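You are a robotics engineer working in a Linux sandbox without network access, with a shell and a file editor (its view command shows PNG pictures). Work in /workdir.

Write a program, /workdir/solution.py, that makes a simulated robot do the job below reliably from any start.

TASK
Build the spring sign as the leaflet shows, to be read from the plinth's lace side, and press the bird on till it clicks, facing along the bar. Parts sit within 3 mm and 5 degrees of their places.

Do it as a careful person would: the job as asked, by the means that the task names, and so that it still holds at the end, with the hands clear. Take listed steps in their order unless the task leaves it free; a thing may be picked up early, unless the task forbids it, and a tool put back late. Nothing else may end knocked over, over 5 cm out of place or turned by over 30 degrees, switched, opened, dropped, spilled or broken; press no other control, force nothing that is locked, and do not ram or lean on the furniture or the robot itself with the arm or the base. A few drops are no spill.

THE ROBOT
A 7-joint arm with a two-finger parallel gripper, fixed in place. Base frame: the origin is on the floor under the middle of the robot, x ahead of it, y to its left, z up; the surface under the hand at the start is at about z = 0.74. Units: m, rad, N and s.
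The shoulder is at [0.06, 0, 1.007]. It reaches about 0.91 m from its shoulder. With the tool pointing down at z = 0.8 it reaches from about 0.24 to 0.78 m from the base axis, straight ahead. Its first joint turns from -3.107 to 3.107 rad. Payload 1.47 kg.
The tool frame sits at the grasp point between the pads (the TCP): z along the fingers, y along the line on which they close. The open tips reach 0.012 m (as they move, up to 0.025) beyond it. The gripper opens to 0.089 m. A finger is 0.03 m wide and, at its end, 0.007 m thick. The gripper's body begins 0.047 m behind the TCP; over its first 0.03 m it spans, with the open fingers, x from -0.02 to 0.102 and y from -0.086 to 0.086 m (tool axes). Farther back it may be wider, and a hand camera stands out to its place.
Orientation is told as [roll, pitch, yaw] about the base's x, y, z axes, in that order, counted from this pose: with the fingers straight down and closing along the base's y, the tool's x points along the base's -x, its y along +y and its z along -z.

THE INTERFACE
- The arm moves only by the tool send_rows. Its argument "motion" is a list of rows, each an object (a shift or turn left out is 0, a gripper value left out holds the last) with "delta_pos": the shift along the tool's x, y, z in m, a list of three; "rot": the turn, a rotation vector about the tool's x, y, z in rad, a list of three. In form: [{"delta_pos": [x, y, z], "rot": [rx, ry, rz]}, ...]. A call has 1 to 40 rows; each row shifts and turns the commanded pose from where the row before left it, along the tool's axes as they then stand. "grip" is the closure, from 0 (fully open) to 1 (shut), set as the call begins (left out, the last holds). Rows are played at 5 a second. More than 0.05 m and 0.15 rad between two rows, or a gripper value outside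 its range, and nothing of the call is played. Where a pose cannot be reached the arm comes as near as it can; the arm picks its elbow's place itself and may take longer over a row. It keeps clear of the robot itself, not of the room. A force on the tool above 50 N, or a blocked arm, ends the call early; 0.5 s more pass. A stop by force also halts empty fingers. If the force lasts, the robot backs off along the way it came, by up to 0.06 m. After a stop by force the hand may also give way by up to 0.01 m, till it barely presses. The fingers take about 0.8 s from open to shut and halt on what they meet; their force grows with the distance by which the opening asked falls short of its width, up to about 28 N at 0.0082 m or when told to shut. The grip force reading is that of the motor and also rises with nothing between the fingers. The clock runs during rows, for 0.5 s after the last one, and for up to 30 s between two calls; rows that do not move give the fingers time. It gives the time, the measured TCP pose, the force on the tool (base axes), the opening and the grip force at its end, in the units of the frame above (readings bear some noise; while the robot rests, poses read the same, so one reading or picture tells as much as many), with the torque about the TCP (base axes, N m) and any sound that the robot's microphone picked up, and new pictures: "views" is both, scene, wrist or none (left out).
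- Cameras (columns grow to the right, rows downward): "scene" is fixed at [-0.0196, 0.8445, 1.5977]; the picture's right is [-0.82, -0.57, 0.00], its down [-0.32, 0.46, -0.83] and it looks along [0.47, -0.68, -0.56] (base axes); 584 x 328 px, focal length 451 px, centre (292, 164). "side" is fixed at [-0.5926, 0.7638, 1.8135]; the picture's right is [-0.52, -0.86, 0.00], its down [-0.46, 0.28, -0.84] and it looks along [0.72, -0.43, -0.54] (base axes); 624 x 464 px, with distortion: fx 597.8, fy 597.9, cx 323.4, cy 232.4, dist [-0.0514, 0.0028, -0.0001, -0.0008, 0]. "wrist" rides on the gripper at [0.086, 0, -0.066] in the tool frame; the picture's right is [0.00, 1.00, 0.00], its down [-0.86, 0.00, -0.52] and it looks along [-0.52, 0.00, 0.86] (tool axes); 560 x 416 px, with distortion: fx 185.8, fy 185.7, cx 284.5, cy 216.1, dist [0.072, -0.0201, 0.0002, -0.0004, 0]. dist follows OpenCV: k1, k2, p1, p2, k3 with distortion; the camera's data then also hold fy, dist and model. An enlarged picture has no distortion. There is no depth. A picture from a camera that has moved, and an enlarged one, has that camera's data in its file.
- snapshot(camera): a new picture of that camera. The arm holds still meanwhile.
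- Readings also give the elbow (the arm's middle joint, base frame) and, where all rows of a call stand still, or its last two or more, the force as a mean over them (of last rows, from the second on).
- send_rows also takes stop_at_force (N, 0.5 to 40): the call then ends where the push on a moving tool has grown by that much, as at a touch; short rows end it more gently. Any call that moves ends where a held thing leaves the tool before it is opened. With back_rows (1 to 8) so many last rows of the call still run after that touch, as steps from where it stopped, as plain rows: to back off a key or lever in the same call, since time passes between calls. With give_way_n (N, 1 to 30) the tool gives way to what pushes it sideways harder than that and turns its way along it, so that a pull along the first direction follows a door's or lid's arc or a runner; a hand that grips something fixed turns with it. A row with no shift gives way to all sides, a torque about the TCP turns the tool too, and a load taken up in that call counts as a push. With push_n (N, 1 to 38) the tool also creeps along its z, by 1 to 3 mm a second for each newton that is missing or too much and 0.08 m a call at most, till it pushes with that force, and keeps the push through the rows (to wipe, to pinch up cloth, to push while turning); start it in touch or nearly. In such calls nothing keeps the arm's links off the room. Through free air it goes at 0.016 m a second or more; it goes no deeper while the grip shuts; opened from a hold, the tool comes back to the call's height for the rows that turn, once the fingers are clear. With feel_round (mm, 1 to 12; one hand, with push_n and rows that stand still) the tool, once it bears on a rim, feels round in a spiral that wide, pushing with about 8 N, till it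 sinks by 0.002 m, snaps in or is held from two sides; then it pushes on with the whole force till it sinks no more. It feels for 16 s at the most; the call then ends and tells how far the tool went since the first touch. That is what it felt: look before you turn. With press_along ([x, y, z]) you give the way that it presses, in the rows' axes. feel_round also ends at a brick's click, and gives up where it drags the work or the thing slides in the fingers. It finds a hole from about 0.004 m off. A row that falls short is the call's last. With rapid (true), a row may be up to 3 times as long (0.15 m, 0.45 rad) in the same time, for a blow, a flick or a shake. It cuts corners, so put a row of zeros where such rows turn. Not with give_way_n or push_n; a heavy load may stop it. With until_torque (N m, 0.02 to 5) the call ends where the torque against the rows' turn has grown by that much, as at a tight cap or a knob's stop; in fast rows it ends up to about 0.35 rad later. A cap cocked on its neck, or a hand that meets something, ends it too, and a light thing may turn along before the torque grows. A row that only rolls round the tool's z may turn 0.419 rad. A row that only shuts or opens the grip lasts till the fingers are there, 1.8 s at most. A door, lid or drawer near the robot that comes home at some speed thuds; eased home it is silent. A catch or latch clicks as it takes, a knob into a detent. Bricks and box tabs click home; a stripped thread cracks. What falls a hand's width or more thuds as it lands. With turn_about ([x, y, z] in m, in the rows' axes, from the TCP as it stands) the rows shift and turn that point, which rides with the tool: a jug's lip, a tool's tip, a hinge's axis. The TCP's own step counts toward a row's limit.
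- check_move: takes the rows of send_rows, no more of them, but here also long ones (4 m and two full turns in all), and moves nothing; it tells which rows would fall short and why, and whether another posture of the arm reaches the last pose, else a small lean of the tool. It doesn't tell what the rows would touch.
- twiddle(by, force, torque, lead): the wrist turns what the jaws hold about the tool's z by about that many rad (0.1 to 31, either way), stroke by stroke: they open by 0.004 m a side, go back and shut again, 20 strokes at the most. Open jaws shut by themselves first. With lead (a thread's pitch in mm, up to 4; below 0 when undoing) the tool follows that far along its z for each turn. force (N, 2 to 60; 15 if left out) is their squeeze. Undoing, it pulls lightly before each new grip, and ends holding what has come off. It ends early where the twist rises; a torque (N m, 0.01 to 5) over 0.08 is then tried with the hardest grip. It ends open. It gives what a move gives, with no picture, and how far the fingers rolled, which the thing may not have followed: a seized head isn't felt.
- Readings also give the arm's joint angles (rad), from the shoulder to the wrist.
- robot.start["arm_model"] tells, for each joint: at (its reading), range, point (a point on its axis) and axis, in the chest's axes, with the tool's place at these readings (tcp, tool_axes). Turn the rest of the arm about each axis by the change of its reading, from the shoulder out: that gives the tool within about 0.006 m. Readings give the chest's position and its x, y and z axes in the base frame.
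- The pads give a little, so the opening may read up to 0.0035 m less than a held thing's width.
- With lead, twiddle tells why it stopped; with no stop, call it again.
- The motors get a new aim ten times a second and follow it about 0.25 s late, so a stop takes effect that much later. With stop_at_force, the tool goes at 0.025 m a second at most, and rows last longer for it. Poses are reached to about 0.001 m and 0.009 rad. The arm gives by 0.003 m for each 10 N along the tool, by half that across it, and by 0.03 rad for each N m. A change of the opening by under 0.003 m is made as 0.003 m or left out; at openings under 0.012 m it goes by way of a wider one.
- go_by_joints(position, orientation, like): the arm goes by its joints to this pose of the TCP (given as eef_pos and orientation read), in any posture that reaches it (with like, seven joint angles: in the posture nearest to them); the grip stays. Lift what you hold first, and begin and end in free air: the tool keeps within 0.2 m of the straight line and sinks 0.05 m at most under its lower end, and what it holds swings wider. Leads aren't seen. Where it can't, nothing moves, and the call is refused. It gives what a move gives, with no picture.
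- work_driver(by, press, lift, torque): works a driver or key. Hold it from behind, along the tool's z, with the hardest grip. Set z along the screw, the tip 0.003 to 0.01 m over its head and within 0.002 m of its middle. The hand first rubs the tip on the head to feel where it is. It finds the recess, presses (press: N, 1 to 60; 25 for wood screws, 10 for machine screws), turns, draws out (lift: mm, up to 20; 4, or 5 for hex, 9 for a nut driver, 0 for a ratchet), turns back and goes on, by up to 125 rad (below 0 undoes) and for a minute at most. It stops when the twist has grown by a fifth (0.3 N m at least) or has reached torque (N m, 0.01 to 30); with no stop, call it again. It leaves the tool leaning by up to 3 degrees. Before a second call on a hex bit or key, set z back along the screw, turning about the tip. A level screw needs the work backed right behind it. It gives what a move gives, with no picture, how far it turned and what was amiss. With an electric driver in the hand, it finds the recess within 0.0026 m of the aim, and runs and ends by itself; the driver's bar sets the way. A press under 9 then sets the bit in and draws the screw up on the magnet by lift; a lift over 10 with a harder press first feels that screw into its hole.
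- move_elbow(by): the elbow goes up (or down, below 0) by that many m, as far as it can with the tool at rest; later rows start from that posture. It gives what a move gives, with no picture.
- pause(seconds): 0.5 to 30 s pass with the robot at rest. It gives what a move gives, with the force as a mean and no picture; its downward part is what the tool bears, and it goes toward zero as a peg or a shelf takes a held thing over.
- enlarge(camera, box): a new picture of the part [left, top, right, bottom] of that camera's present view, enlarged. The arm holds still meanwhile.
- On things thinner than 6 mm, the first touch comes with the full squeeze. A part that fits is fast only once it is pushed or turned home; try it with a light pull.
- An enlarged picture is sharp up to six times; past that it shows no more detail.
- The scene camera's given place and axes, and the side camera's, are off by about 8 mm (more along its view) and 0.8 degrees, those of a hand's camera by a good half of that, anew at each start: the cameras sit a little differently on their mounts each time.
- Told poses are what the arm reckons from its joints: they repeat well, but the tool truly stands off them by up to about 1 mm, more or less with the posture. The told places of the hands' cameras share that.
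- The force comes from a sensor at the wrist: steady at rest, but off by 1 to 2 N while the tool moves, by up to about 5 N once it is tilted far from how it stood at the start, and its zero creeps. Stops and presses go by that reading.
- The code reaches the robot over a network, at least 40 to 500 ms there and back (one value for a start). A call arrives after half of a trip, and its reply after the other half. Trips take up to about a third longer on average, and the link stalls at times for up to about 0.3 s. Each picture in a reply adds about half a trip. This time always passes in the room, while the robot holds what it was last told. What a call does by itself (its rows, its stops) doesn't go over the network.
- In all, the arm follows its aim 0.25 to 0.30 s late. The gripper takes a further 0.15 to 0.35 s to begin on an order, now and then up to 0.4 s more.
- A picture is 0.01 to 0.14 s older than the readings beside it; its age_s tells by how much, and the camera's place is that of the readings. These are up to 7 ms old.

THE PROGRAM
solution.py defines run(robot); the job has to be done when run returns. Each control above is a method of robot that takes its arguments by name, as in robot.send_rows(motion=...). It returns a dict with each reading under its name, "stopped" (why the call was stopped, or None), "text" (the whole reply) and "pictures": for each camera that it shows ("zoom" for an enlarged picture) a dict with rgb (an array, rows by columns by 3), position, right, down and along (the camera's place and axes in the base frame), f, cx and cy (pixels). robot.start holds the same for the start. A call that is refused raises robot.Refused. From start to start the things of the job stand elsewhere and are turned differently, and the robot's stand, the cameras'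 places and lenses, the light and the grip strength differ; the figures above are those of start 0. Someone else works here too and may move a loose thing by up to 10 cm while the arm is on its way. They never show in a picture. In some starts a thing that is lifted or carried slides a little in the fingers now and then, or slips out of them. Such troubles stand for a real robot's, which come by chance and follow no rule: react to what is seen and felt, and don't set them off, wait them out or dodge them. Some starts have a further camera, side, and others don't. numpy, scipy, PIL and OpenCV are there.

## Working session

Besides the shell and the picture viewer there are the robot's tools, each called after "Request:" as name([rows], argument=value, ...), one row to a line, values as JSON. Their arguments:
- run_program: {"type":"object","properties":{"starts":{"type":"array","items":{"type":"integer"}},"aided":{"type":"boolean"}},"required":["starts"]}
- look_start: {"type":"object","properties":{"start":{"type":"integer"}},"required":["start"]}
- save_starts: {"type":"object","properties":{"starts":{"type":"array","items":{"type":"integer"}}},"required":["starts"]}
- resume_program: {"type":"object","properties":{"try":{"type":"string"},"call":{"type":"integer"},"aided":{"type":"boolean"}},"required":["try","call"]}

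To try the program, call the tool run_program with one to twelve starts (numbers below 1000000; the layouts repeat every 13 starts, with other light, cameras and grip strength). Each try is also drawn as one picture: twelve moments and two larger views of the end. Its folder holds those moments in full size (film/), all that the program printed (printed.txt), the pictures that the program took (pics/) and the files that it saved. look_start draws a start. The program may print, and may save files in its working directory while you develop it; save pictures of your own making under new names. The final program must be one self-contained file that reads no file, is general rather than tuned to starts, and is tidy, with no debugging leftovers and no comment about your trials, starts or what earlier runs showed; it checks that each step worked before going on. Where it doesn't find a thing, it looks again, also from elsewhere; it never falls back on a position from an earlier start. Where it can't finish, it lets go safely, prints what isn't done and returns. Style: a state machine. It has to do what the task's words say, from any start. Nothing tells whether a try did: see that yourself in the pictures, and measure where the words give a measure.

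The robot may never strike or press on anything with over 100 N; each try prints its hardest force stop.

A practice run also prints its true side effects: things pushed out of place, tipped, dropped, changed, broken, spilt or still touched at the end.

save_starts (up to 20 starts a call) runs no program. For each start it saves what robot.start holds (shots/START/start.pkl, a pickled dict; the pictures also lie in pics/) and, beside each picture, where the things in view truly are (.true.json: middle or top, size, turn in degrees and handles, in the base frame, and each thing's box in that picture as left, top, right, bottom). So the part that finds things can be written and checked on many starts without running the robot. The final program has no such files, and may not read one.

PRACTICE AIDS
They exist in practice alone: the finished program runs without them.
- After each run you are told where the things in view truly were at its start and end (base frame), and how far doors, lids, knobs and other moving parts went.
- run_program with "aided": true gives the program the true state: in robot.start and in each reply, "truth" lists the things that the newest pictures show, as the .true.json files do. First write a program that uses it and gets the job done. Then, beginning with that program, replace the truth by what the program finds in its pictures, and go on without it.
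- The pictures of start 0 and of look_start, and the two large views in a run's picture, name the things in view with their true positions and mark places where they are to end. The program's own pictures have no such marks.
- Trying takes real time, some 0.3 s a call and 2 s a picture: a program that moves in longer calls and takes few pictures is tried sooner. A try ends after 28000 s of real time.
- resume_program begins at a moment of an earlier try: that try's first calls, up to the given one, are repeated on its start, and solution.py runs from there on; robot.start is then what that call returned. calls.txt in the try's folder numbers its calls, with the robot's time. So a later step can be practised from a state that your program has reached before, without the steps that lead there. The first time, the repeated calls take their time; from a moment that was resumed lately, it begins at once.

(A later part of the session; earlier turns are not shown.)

```bash
cd /workdir && cat dev/h_machine.py
```

```text
# ---------------------------------------------------------------- the state machine

class State(Enum):
    SURVEY = "find the plinth and the table"
    CALIBRATE = "measure the camera's mount and find the lace side"
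    TAKE_STOCK = "see where every thing is now"
    CHOOSE = "choose the next part in the leaflet's order"
    LOCATE = "look at that part closely"
    PLAN = "choose a grasp, and where to leave the part"
    DRAG = "draw a part that can't be grasped into the open"
    CLEAR = "choose a neighbour to take out of the way"
    APPROACH = "go over the part and see that it is still there"
    GRIP = "take the part and lift it"
    CARRY = "bring the part over where it is to go"
    SET_DOWN = "put the part on the table"
    LINE_UP = "line the part up over its place"
    STRAIGHTEN = "straighten a part that sits askew in its place"
    HOOK_ON = "get both ends of the bar over the posts"
    SINK = "lower the part into its place"
    PRESS_ON = "press the bird on till it clicks"
    BACK_OUT = "lift the part off a rim, to try again"
    LET_GO = "open and draw back"
    VERIFY = "see that the part sits in its place"
    INSPECT = "look the whole sign over"
    RECOVER = "get clear after trouble"
    FINISH = "let go, draw back and tell what is left"


OVERVIEW = [(0.46, 0.27), (0.66, 0.17), (0.66, -0.17), (0.46, -0.27), (0.46, 0.0)]
OVERVIEW_HEIGHT = 1.04
NEARLY_KNOWN = np.array([1.5 * MM, 1.5 * MM, 0.3 * MM, 0.001, 0.001, 0.02])
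NEARLY_SEATED = np.array([2 * MM, 0.5 * MM, 3 * MM, 0.05, 0.05, 0.05])
AIMS = 1.3 * MM * np.array([(0, 0), (0, 0), (1, 0), (-1, 0), (0, 1), (0, -1), (1.5, 1.5), (-1.5, -1.5), (1.5, -1.5), (-1.5, 1.5)])
HARDEST_PRESS = 38
FRESH_STARTS = (State.TAKE_STOCK, State.PLAN, State.RECOVER)
PATIENCE = 30    # so many fresh starts may go by before one more part is fitted


def station(x, y):
    """A tool pose high over the table, with the camera looking straight down."""
    return within_reach(frame((x, y, OVERVIEW_HEIGHT), tool_axes(0, 0.54)))


class SignBuilder:
    """Each state is a method that does one step, checks it, and gives the next state."""

    def __init__(self, robot):
        self.arm = Arm(robot)
        self.plinth = Thing("plinth", PLINTH, [])
        self.leaflet = Thing("leaflet", LEAFLET, ["white"], heart=(0, 0.03, 0.045))
        self.holder = Thing("post holder", HOLDER, ["brown"], likenesses=HALF_TURNS)
        self.letters = [letter_part(name, slot) for slot, name in enumerate(LETTERS)]
        self.posts = [post_part("left post", 0), post_part("right post", 1)]
        self.bar = bar_part()
        self.bird = bird_part(self.bar)
        self.parts = [*self.letters, *self.posts, self.bar, self.bird]
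        self.things = [self.plinth, self.leaflet, self.bar, self.holder, *self.letters, *self.posts, self.bird]
        self.level, self.table, self.views = TABLE_LEVEL, None, []
        self.part = self.move = self.held = self.idle_force = self.lost_at = None
        self.calibrated = self.stock_taken = self.bar_has_room = False
        self.tries = self.most_fitted = self.overviews = self.sinkings = self.bar_shifts = 0
        self.inspected, self.doubted, self.drags, self.dead_ends = [], set(), [], []

    def run(self, state=State.SURVEY):
        while state is not State.FINISH and self.tries < PATIENCE:
            note("state", self, state)
            self.tries += state in FRESH_STARTS
            try:
                state = getattr(self, state.name.lower())()
            except Exception as trouble:    # whatever went wrong, the hand must end safe
                print(f"Trouble while trying to {state.value}: {trouble}")
                note("trouble", self, state.name, trouble, self.arm.tool)
                state = State.RECOVER
            if len(self.fitted()) > self.most_fitted:
                self.most_fitted, self.tries = len(self.fitted()), 0
                self.drags, self.dead_ends, self.lost_at = [], [], None
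        self.finish()

    def fitted(self):
        return [part for part in self.parts if part.fitted]

    def next_part(self):
        return next((part for part in self.parts if not part.fitted), None)

    # ---- moving

    def bodies(self, *but):
        return [thing.body for thing in self.things if thing.pose is not None and thing not in but]

    def bodies_near(self, part):
        return [thing.body for thing in self.fitted() if apart(thing.pose, part.pose)[0] < 0.15]

    def ways_to(self, goal, headroom):
        """The clear ways to the pose, and those of them that the joints can follow."""
        arm, holding = self.arm, self.held is not None
        ways = list(routes(arm, goal, self.bodies(self.part) if holding else self.bodies(), self.level + headroom,
                           (self.part.shape, self.held) if holding else None))
        return ways, (way for way in ways if arm.kinematics.can_follow(way, arm.joints))

    def unwind(self):
        """Go high over the near side of the table, and bring the joints back to their usual posture there."""
        ways, smooth = self.ways_to(station(*OVERVIEW[-1]), 0.15)
        if ways:
            self.arm.follow(next(smooth, ways[0]))
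            self.arm.unwind()
        note("unwound", self, self.arm.joints)

    def travel(self, goal, headroom=0.1):
        """Go to the pose over the things on the table."""
        arm = self.arm
        way = next(self.ways_to(goal, headroom)[1], None)
        if way is None or self.held is None and arm.twist()[0] > 2:
            self.unwind()
            way = next(self.ways_to(goal, headroom)[1], None)
        if way is None:
            raise Trouble("no clear way")
        note("from", self)
        arm.follow(way)
        arm.elbow_up()
        note("went", self, goal)
        if self.held is not None:
            self.part.pose = arm.tool @ self.held
        if apart(arm.tool, goal)[0] > 12 * MM or apart(arm.tool, goal)[1] > 0.1:
            raise Trouble("the arm fell short")

    def open_wide(self):
        if self.held is None and self.arm.opening < FULL_OPENING - 5 * MM:
            self.arm.open_to(FULL_OPENING)

    def pose_for(self, end):
        """The tool's pose that puts the held part at that pose."""
        return end @ inv(self.held)

    def place_of(self, part):
        return self.plinth.pose @ part.place

    def seat_for(self, part):
        """Where the part can go in now: at its place, but for the bird, which follows the bar's peg."""
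        place = self.place_of(part)
        return frame(apply(self.bar.pose, BAR_HEIGHT * UP), place[:3, :3]) if part is self.bird else place

    def is_lodged(self, part):
        """Whether the part is in its hole or on its peg, straight or not."""
        x, y, z = apply(inv(self.place_of(part)), part.pose[:3, 3])
        return np.hypot(x, y) < 10 * MM and abs(z) < 0.6 * part.sink and lean_of(part.pose) < 0.2

    def sits_well(self, part):
        """Whether the part is straight and fully home.  Slots and holes leave no play, so there the sides count less."""
        place = min((self.place_of(part) @ turn for turn in part.likenesses), key=lambda T: apart(T, part.pose)[1])
        off = apply(part.pose, part.shape.middle) - apply(place, part.shape.middle)
        straight = lean_of(part.pose) < 1.6 * DEG if part in self.posts else apart(place, part.pose)[1] < 4 * DEG
        if part in self.letters + self.posts:
            return straight and np.hypot(*off[:2]) < 5 * MM and off[2] < 2.5 * MM
        return straight and np.linalg.norm(off) < 2.7 * MM and (part is self.bar or self.arm.clicks > 0)

    # ---- looking

    def overview(self):
        """Whole pictures of the table from high above it, from somewhat other places each time."""
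        shift = 0.04 * (self.overviews > 0) * rot((0, 0, 2.4 * self.overviews)) @ X_AXIS
        self.overviews, self.views = self.overviews + 1, []
        self.open_wide()
        stations = [station(*(spot + shift[:2])) for spot in OVERVIEW]
        for tool, gap in zip(stations, box_gaps(*hand_boxes(stations, FULL_OPENING), self.bodies())):
            with suppress(Trouble):
                self.travel(raised(tool, 0.1 * (gap < 30 * MM)), 0.15)
                self.views.append(self.arm.look())
        if len(self.views) < 3:
            raise Trouble("too few views of the table")

    def close_view(self, shape, pose, hiders, direction, margin=25 * MM):
        """An enlarged picture of the shape from about that direction, past the hiders; None if there is no such view."""
        tool = viewpoint(self.arm, shape, pose, unit(direction), self.bodies(), self.level + 0.11, hiders)
        if tool is None:
            return None
        self.travel(tool)
        return self.look_at(shape, pose, margin)

    def views_from_front(self, shape, pose, hiders):
        self.open_wide()
        ways = [self.plinth.pose[:3, :3] @ (side, -0.7, 1) for side in (0.6, -0.6)]
        views = [self.close_view(shape, pose, hiders, way) or self.close_view(shape, pose, [], way) for way in ways]
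        if not any(views):
            raise Trouble("no view from the front")
        return [view for view in views if view]

    def look_at(self, shape, pose, margin=8 * MM):
        return self.arm.look(apply(pose, shape.box_corners(margin)))

    def look_closely(self, part, pose, margin=8 * MM):
        """Enlarged pictures of the part at that pose, and of its details."""
        return [self.look_at(shape, pose, margin) for shape in (part.shape, *part.details)]

    def shows(self, thing, views):
        """How well the thing shows in the views where it is believed to be."""
        heart = apply(thing.pose, thing.heart)
        return likeness(thing, thing.pose, windows_at(thing, heart, views, self.bodies(thing)))

    def find(self, thing, views, faint=False):
        """Look for the thing in the views.  Gives its lead over any other way that it might lie.

        With faint, a mere trace of it counts too.
        """
        guess = thing.pose
        if thing in self.parts:
            thing.pose = self.place_of(thing)
            if self.shows(thing, views) > 0.3 and self.measure_seat(thing, views) > 0.7 and self.shows(thing, views) > 0.45:
                return 1.0
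        thing.pose = None
        if thing in self.posts and self.find_in_holder(thing, views):
            return 1.0
        found = search(thing, views, self.bodies(), self.table, guess, self.hope if faint else lambda point: 1.0)
        if not found or found[0][0] < (0.002 if faint else 0.25):
            return 0.0
        best, thing.pose, _ = found[0]
        rivals = [score for score, pose, _ in found if not same_pose(thing, thing.pose, pose, 0.01, 0.5)]
        return best - max(rivals, default=0)

    def hope(self, point):
        """How likely a lost part is at the point: most so where it fell, not where a close look showed nothing."""
        if any(np.linalg.norm(point - spot) < 50 * MM for spot in self.dead_ends):
            return 0.0
        return 1.0 if self.lost_at is None else 1 / (1 + (np.linalg.norm((point - self.lost_at)[:2]) / 0.12) ** 2)

    def find_in_holder(self, post, views):
        if self.holder.pose is None:
            return False
        taken = [other.pose for other in self.posts if other.pose is not None]
        for seat in sorted((self.holder.pose @ seat for seat in HOLDER_SEATS), key=lambda T: np.hypot(*T[:2, 3])):
            if all(apart(seat, pose)[0] > 15 * MM for pose in taken):
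                post.pose, support = fit(POST, seat, views, ON_TABLE * (0.3, 0.3, 1, 10, 10, 0.001),
                                         others=self.bodies(post))
                if support > 0.4 and self.shows(post, views) > 0.35:
                    return True
        post.pose = None
        return False

    def move_plinth(self, pose):
        """Take that as the plinth's pose; what is fitted goes along with it."""
        for thing in self.fitted():
            thing.pose = pose @ inv(self.plinth.pose) @ thing.pose
        self.plinth.pose = pose

    def track_plinth(self, views):
        """Correct the plinth's pose by the views.  False if it doesn't show there."""
        guesses = [self.plinth.pose @ frame((x * MM, y * MM, 0)) for x in (0, 4, -4) for y in (0, 4, -4)]
        posts = self.posts if all(post.fitted for post in self.posts) else []
        pose, support = fit_from(PLINTH_AND_POSTS if posts else PLINTH, guesses, views,
                                 NEARLY_KNOWN * (2, 2, 1, 1, 1, 1), 0.8, others=self.bodies(self.plinth, *posts))
        note("base", self, support, inv(self.plinth.pose) @ pose)
        if support > 0.6:
            self.move_plinth(pose)
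        return support > 0.6

    def gauge_hold(self):
        """Measure how the part sits in the fingers.  Gives the pictures, or None if they don't tell."""
        part, tool = self.part, self.arm.tool
        if self.arm.opening < 5 * MM:
            raise Trouble(f"the {part.name} isn't between the fingers")
        views = self.look_closely(part, tool @ self.held, 12 * MM)
        note("data", self, "hold", views, self.held)
        pose, support = fit_held(part, self.held, views, self.bodies_near(part))
        note("hold", self, views[-1], pose, support)
        if support < (0.35 if same_pose(part, pose, tool @ self.held, 2 * MM, 0.02) else 0.5):
            return None
        self.held, part.pose = inv(tool) @ pose, pose
        return views

    def measure_seat(self, part, views):
        """Take the part to be at its place, or proud or leaning there, and measure it.  Gives the support."""
        place = self.place_of(part)
        root = raised(place, PLINTH_TOP - HOLE_DEPTH - part.place[2, 3])
        guesses = [raised(place, share * part.sink) for share in (0, 0.25, 0.5, 0.75, 1)]
        guesses += [root @ turned(x * DEG, y * DEG) @ inv(root) @ place for x, y in product((0, 2.3, -2.3), repeat=2)][1:]
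        doubt = NEARLY_SEATED * (1, 4 if part is self.bird else 1, 1, 1, 1, 0.001 if part.shape is POST else 1)
        part.pose, support = fit_from(part.shape, guesses, views, doubt, 0.8, others=self.bodies(part),
                                      pivot=None if part is self.bird else root)
        return support

    def has_gone(self, thing, view):
        """Whether the view shows that the thing is no longer where it was."""
        hidden = view.covered(self.bodies(thing)) | ~view.clear_of_hand
        shown = np.concatenate([view.mask(colour)[(view.outline(prisms, thing.pose) > 0) & ~hidden]
                                for colour, prisms in thing.painted.items()])
        return (len(shown) > 200 and shown.mean() < 0.25
                and fit(*thing.body, [view], NEARLY_KNOWN, others=self.bodies(thing))[1] < 0.5)

    # ---- the states: getting to know the table

    def survey(self):
        self.overview()
        self.arm.camera.balance(np.vstack([view.raw for view in self.views]))
        score, self.plinth.pose = find_plinth(self.views, self.level)
< truncated lines 296-369 >
...     return State.VERIFY if self.is_lodged(part) else State.LOCATE

    def plan_room_for_bar(self):
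        """A move of the bar away from the plinth, if the letters would bar the way to it later."""
        later = [(part.shape, self.plinth.pose @ part.place) for part in self.letters + self.posts]
        later += self.bodies(self.bar, *self.letters, *self.posts)
        return plan_shift(self.bar, self.bodies(self.bar), later, self.table, self.arm.kinematics)

    def locate(self):
        part, views = self.part, []
        self.open_wide()
        inward = unit((SHOULDER - part.pose[:3, 3]) * (1, 1, 0))
        face = part.pose[:3, 1] * np.sign(part.pose[:3, 1] @ inward)
        upright = lean_of(part.pose) < 0.3 and part.shape is not POST
        for turn in (-40, 40, 140, -140):
            direction = rot((0, 0, turn * DEG)) @ (face if upright else inward) * 0.8 + UP
            view = self.close_view(*part.body, self.bodies(part), direction)
            views += [view] * (view is not None)
            if len(views) < 2:
                continue
            note("data", self, "locate", views, part.pose)
            spot, lead = apply(part.pose, part.heart), self.find(part, views)
            note("located", self, views, lead)
            if part.pose is None:
                self.dead_ends.append(spot)
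                return State.TAKE_STOCK
            if lead > 0.06:
                break
        return State.VERIFY if self.is_lodged(part) else State.PLAN

    def plan(self):
        part, lodged = self.part, self.is_lodged(self.part)
        if part is self.bar and not self.bar_has_room:
            self.move = self.plan_room_for_bar()
            self.bar_has_room = self.move is None
            note("planned", self)
            return State.APPROACH if self.move else State.CHOOSE
        self.move = plan_move(part, self.seat_for(part), self.bodies(part), self.table, self.arm.kinematics, lodged)
        note("planned", self)
        if self.move or lodged:
            return State.APPROACH if self.move else State.VERIFY
        return State.CLEAR if len(self.drags) % 3 == 2 else State.DRAG

    def clear(self):
        part, self.drags = self.part, self.drags + [np.zeros(3)]
        loose = [other for other in self.parts if other is not part and other.pose is not None and not other.fitted]
        gaps = [gap_to(*part.body, [other.body]) for other in loose]
        for k in np.argsort(gaps):
            move = gaps[k] < FAR_APART and plan_clearing(loose[k], self.bodies(loose[k]), self.table, self.arm.kinematics)
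            if move:
                self.part, self.move = loose[k], move
                note("planned", self)
                return State.APPROACH
        raise Trouble(f"the {part.name} is out of the hand's reach")

    def drag(self):
        arm, part = self.arm, self.part
        plan = plan_drag(part, self.bodies(part), self.table, arm.kinematics, self.drags)
        if plan is None:
            return State.CLEAR
        tool, shift = plan
        self.drags.append(shift)
        note("drag", self, tool, shift / MM)
        arm.open_to(0)
        self.travel(raised(tool, LIFT))
        arm.settle(raised(tool, 12 * MM), tolerance=MM)
        if not arm.touch(raised(tool, -12 * MM), 2, 2 * MM):
            raise Trouble(f"the fingertips didn't meet the {part.name}")
        note("touched", self, inv(tool) @ arm.tool, arm.force)
        arm.press(5, rows=4)
        start = arm.tool
        note("touched", self, inv(tool) @ arm.tool, arm.force)
        arm.wipe(shift, 5)
        note("dragged", self, frame(arm.tool[:3, 3] - start[:3, 3]), arm.force, arm.stopped)
        part.pose = shifted(part.pose, (arm.tool - start)[:3, 3] * (1, 1, 0))
        arm.glide(raised(arm.tool, LIFT), 10 * MM)
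        return State.LOCATE

    def approach(self):
        part, move = self.part, self.move
        self.travel(shifted(move.start @ move.grasp.entry, (LIFT + 10 * MM) * way_in(move.start @ move.grasp.tool)))
        views = self.look_closely(part, move.start)
        note("data", self, "hover", views, move.start)
        part.pose, support = fit(part.shape, move.start, views, NEARLY_KNOWN, others=self.bodies(part))
        note("hover", self, views[0], part.pose, support)
        if support < 0.7:
            part.pose = None
            raise Trouble(f"the {part.name} isn't where it was")
        wide = self.arm.look()
        note("data", self, "wide", [wide], None)
        for thing in (self.bar, self.holder, self.bird, *self.letters):
            near = thing.pose is not None and apart(thing.pose, part.pose)[0] < 0.15 + thing.shape.radius
            if near and not thing.fitted and (thing, part) not in self.doubted and self.has_gone(thing, wide):
                self.doubted.add((thing, part))
                raise Trouble(f"the {thing.name} isn't where it was")
        return State.GRIP

    def grip(self):
        arm, part, grasp = self.arm, self.part, self.move.grasp
        entry = part.pose @ grasp.entry
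        arm.open_to(grasp.opening)
        arm.settle(shifted(entry, LIFT * way_in(part.pose @ grasp.tool)))
        if arm.touch(entry, 5, 5 * MM):
            part.distrust(grasp)
            raise Trouble(f"the hand met something on its way down to the {part.name}")
        arm.settle(entry)
        arm.open_to(0)
        note("closed", self, entry)
        if abs(arm.opening - grasp.width) > 4 * MM:
            part.distrust(grasp)
            raise Trouble(f"the fingers didn't close on the {part.name} as they should")
        self.held = inv(arm.tool) @ part.pose if grasp.entry is grasp.tool else inv(grasp.tool)
        self.sinkings = 0
        if self.move.final and self.is_lodged(part):
            return State.STRAIGHTEN
        arm.glide(raised(arm.tool, LIFT), 10 * MM)
        if not self.gauge_hold():
            part.distrust(grasp)
            self.move.end, self.move.final = self.move.start, False
        return State.CARRY

    # ---- the states: leaving a part

    def aim_at(self, place):
        """End the move at the place, turned the way that was planned."""
        move = self.move
        move.end = min((place @ turn for turn in self.part.likenesses), key=lambda T: apart(T, move.end)[1])

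    def carry(self):
        part, move, bodies = self.part, self.move, self.bodies(self.part)
        if move.final:
            self.aim_at(self.seat_for(part))
        if plan_leaving(move.grasp, self.held, [move.end], bodies, self.level, self.arm.kinematics) is None:
            self.plan_aside()
        goal = self.pose_for(self.lookout())
        self.travel(goal, 0.1 if apart(self.arm.tool, goal)[0] > 0.1 else 0.02)
        return State.LINE_UP if move.final else State.SET_DOWN

    def lookout(self):
        """Where the held part waits over its goal, so that the camera sees both."""
        part, move = self.part, self.move
        above = raised(move.end, 25 * MM + part.sink * move.final)
        if part is self.bar and move.final:
            return shifted(above, 50 * MM * (above @ inv(self.held))[:3, 0] - 80 * MM * self.plinth.pose[:3, 1])
        return above

    def plan_aside(self):
        """Change the move, so that the held part is put on the table at another spot, or else back."""
        part, move = self.part, self.move
        bodies = self.bodies(part) + [(part.shape, move.end)] * (not move.final)
        end = plan_leaving(move.grasp, self.held, rest_poses(part, part.rests, bodies, self.table), bodies,
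                           self.level, self.arm.kinematics)
        note("aside", self, end)
        move.end, move.final = move.start if end is None else end, False

    def set_down(self):
        arm, end = self.arm, self.move.end
        self.gauge_hold()
        arm.settle(self.pose_for(raised(end, 20 * MM)), tolerance=MM)
        touched = arm.touch(raised(arm.tool, -45 * MM), 2.5, 2.5 * MM)
        note("sunk", self, end)
        if not touched:
            raise Trouble(f"the {self.part.name} didn't meet the table")
        return State.LET_GO

    def line_up(self):
        arm, part, move = self.arm, self.part, self.move
        views = self.gauge_hold()
        if views is None:
            self.plan_aside()
            return State.CARRY
        if part is self.bird:
            self.track_bar()
            arm.clicks = 0
        elif not self.track_plinth(views[:1]):
            raise Trouble("the plinth isn't where it was")
        self.aim_at(self.seat_for(part))
        if part is self.bar:
            arm.glide(self.pose_for(raised(move.end, part.sink + 25 * MM)))
        offset = np.r_[AIMS[self.sinkings], part.sink + (4 if part is self.bar else 7) * MM]
        above = shifted(move.end, self.plinth.pose[:3, :3] @ offset)
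        arm.settle(self.pose_for(above), self.held[None, :3, 3])
        note("lined", self, views[0], above)
        self.idle_force = arm.force
        return State.HOOK_ON if part is self.bar else State.SINK

    def straighten(self):
        self.idle_force = self.arm.force
        self.aim_at(self.place_of(self.part))
        self.arm.settle(self.pose_for(raised(self.move.end, self.proud_by() + MM)), self.held[None, :3, 3], 0.8 * MM)
        note("sunk", self, self.move.end)
        return State.SINK

    def track_bar(self):
        views = self.look_closely(self.bar, self.bar.pose)
        pose, support = fit(*self.bar.body, views, NEARLY_KNOWN * (2, 2, 2, 1, 1, 1), others=self.bodies(self.bar))
        note("bar", self, support, inv(self.bar.pose) @ pose)
        note("pic", self, views[1], (BAR, pose))
        if support < 0.6:
            raise Trouble("the bar isn't where it was")
        self.bar.pose = pose

    def proud_by(self):
        """How far the held part is above its place."""
        return (self.arm.tool @ self.held)[2, 3] - self.move.end[2, 3]

    def hook_on(self):
        arm, idle_torque = self.arm, self.arm.torque
        for _ in range(6):
            arm.glide(raised(arm.tool, -1.7 * MM))
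            if np.linalg.norm(arm.torque - idle_torque) > 0.25 or arm.force[2] - self.idle_force[2] > 4:
                note("sunk", self, self.move.end)
                return State.BACK_OUT
        return State.SINK

    def sink(self):
        arm, part = self.arm, self.part
        touched = arm.touch(raised(arm.tool, -self.proud_by() - 11 * MM), 5)
        note("sunk", self, self.move.end)
        slack = (7 if part.shape is POST else 3) * MM
        if touched and self.proud_by() > (slack if part is self.bird else 1.5 * MM):
            arm.press(8)
            note("felt", self, self.move.end)
        if touched and self.proud_by() > slack and part not in (self.bar, self.bird):
            arm.press(8, feel_round=3)
            note("felt", self, self.move.end)
        if not touched or self.proud_by() > slack:
            return State.BACK_OUT
        if part is self.bird:
            return State.PRESS_ON
        arm.ease_off(self.upright(), self.idle_force)
        return State.LET_GO

    def upright(self):
        """The tool's pose with the held part at the end of its move."""
        return self.pose_for(self.move.end)

    def back_out(self):
        self.arm.glide(raised(self.arm.tool, self.part.sink + 25 * MM - self.proud_by()), 5 * MM)
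        self.sinkings += 1
        if self.sinkings == len(AIMS):
            self.plan_aside()
        return State.CARRY

    def press_on(self):
        arm = self.arm
        for _ in range(25):
            if arm.clicks or arm.force[2] - self.idle_force[2] > HARDEST_PRESS:
                break
            arm.bear_down(self.upright(), 3 * MM)
            note("pushed", self, self.move.end)
        arm.ease_off(self.upright(), self.idle_force)
        note("eased", self, self.move.end)
        return State.LET_GO

    def let_go(self):
        arm = self.arm
        self.held, self.part.pose = None, self.move.end
        arm.open_to(self.move.grasp.opening)
        arm.glide(raised(arm.tool, LIFT + 10 * MM), 10 * MM)
        return State.CHOOSE if self.stock_taken else State.TAKE_STOCK

    def verify(self):
        part = self.part
        views = self.views_from_front(*part.body, self.bodies(part))
        self.track_plinth(views)
        note("data", self, "verify", views, None)
        support = self.measure_seat(part, views)
        note("verified", self, views, support, part, self.place_of(part))
        part.fitted = support > 0.45 and self.sits_well(part)
        if part.fitted or support > 0.55:
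            return State.CHOOSE if part.fitted else State.PLAN
        part.pose = None
        return State.TAKE_STOCK

    # ---- the states: trouble, and the end

    def inspect(self):
        views = self.views_from_front(PLINTH_AND_POSTS, self.plinth.pose, [])
        self.track_plinth(views)
        note("data", self, "inspect", views, None)
        bearers = self.posts * self.bar.fitted + [self.bar] * self.bird.fitted
        for part in [part for part in self.fitted() if part not in bearers]:
            pose, support = part.pose, self.measure_seat(part, views)
            note("verified", self, [], support, part, self.place_of(part))
            sound, part.pose = support > 0.45 and self.sits_well(part), pose
            if not sound and (part, self.most_fitted) not in self.doubted:
                self.doubted.add((part, self.most_fitted))
                self.part = part
                return State.VERIFY
        self.inspected = self.fitted()
        return State.CHOOSE

    def recover(self):
        arm = self.arm
        self.views, self.stock_taken = [], False
        arm.wait(1.0)
        if self.held is not None and arm.opening < 5 * MM:
            self.held, self.part.pose, self.lost_at = None, None, arm.tool[:3, 3]
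        if self.held is None and 5 * MM < arm.opening < FULL_OPENING - 5 * MM:
            arm.open_to(max(arm.opening + 12 * MM, self.move.grasp.opening))
        rise = max(self.level + 0.2 - arm.tool[2, 3], 0.03) if self.held is None else 0.03
        arm.glide(within_reach(raised(arm.tool, rise)), 10 * MM)
        if self.held is not None:
            self.gauge_hold()
            self.plan_aside()
            return State.CARRY
        return State.TAKE_STOCK if self.calibrated else State.SURVEY

    def finish(self):
        arm = self.arm
        if self.held is not None:
            with suppress(Trouble, arm.robot.Refused):
                self.plan_aside()
                self.carry()
            with suppress(Trouble, arm.robot.Refused):
                arm.touch(raised(arm.tool, self.level - arm.tool[2, 3]), 3)
            self.held = None
            arm.open_to(self.move.grasp.opening)
        with suppress(Trouble, arm.robot.Refused):
            self.travel(station(*OVERVIEW[-1]), 0.15)
        missing = [part.name for part in self.parts if not part.fitted]
        print("Not done: " + ", ".join(missing) + "." if missing else "The sign is built.")


def run(robot):
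    SignBuilder(robot).run()
```

```bash
cd /workdir && sed -n 292,372p dev/h_machine.py
```

```text
    def survey(self):
        self.overview()
        self.arm.camera.balance(np.vstack([view.raw for view in self.views]))
        score, self.plinth.pose = find_plinth(self.views, self.level)
        if score < 0.3:
            raise Trouble("the plinth doesn't show")
        self.table = Table(self.views, self.level)
        self.find(self.leaflet, self.views)
        return State.CALIBRATE

    def calibrate(self):
        camera, views, mount = self.arm.camera, [], self.arm.camera.mount
        top = apply(self.plinth.pose, PLINTH_TOP * UP)
        along = wrap(2 * (yaw_of(self.plinth.pose) - bearing_of(top) + np.pi / 2)) / 2 + bearing_of(top) - np.pi / 2
        for turn, tilt, slant, distance in ((-1.2, 0, 0.55, 0.3), (0, 0, 0.3, 0.26), (0.5, 0.5, 0, 0.28),
                                            (1.57, 0.6, -0.25, 0.27), (2.64, -0.3, 0.6, 0.3), (3.14, 0, 0.3, 0.26)):
            axes = tool_axes(along + turn, tilt)
            eye = top + distance * rot((0, 0, along + turn)) @ rot((0, slant, 0)) @ UP
            with suppress(Trouble):
                self.travel(within_reach(frame(eye - axes @ camera.mount[:3, 3], axes)), 0.15)
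                views.append(self.look_at(*self.plinth.body, 15 * MM))
        if len(views) < 4:
            raise Trouble("too few views of the plinth")
        pose, support = fit_mount(self.plinth.pose, views)
        shares = [lace_share(pose @ turn, views + self.views) for turn in HALF_TURNS]
        note("calibrated", self, support, shares, pose)
        if support < 0.85 or shares == [None, None]:
            camera.mount = mount
            raise Trouble("the views of the plinth don't agree")
        self.plinth.pose = pose @ HALF_TURNS[np.argmax([0.3 if share is None else share for share in shares])]
        self.level = self.table.level = pose[2, 3]
        self.leaflet.pose, self.calibrated = None, True
        return State.TAKE_STOCK

    def take_stock(self):
        if not self.views:
            self.overview()
        views, self.views = self.views, []
        note("data", self, "stock", views, None)
        if not self.track_plinth(views):
            self.refind_plinth(views)
        loose = [thing for thing in self.things[1:] if not thing.fitted]
        for thing in loose:
            if thing.pose is not None and self.shows(thing, views) < 0.4:
                thing.pose = None
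        for thing in loose[self.leaflet.pose is not None:]:
            self.find(thing, views)
            note("found", self, thing, 0)
        wanted = self.next_part()
        if wanted is not None and wanted.pose is None:
            self.find(wanted, views, faint=True)
            note("faint", self, wanted.pose)
        self.stock_taken = True
        return State.CHOOSE

    def refind_plinth(self, views):
        _, pose = find_plinth(views, self.level)
        pose = min((pose @ turn for turn in HALF_TURNS), key=lambda T: apart(T, self.plinth.pose)[1])
        self.move_plinth(fit(PLINTH, pose, views, ON_TABLE, (6, 4, 3, 2))[0])
        if not self.track_plinth(views):
            raise Trouble("the plinth doesn't show")

    # ---- the states: taking a part

    def choose(self):
        part = self.part = self.next_part()
        if part in (self.bar, None) and self.inspected != self.fitted():
            return State.INSPECT
        if part is None:
            return State.FINISH
        if not self.bar_has_room and self.bar.pose is not None:
            self.bar_has_room = self.bar_shifts > 2 or self.plan_room_for_bar() is None
            if not self.bar_has_room:
                part = self.part = self.bar
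                self.bar_shifts += 1
        if part.pose is None:
            return State.TAKE_STOCK
        return State.VERIFY if self.is_lodged(part) else State.LOCATE

    def plan_room_for_bar(self):
        """A move of the bar away from the plinth, if the letters would bar the way to it later."""
```

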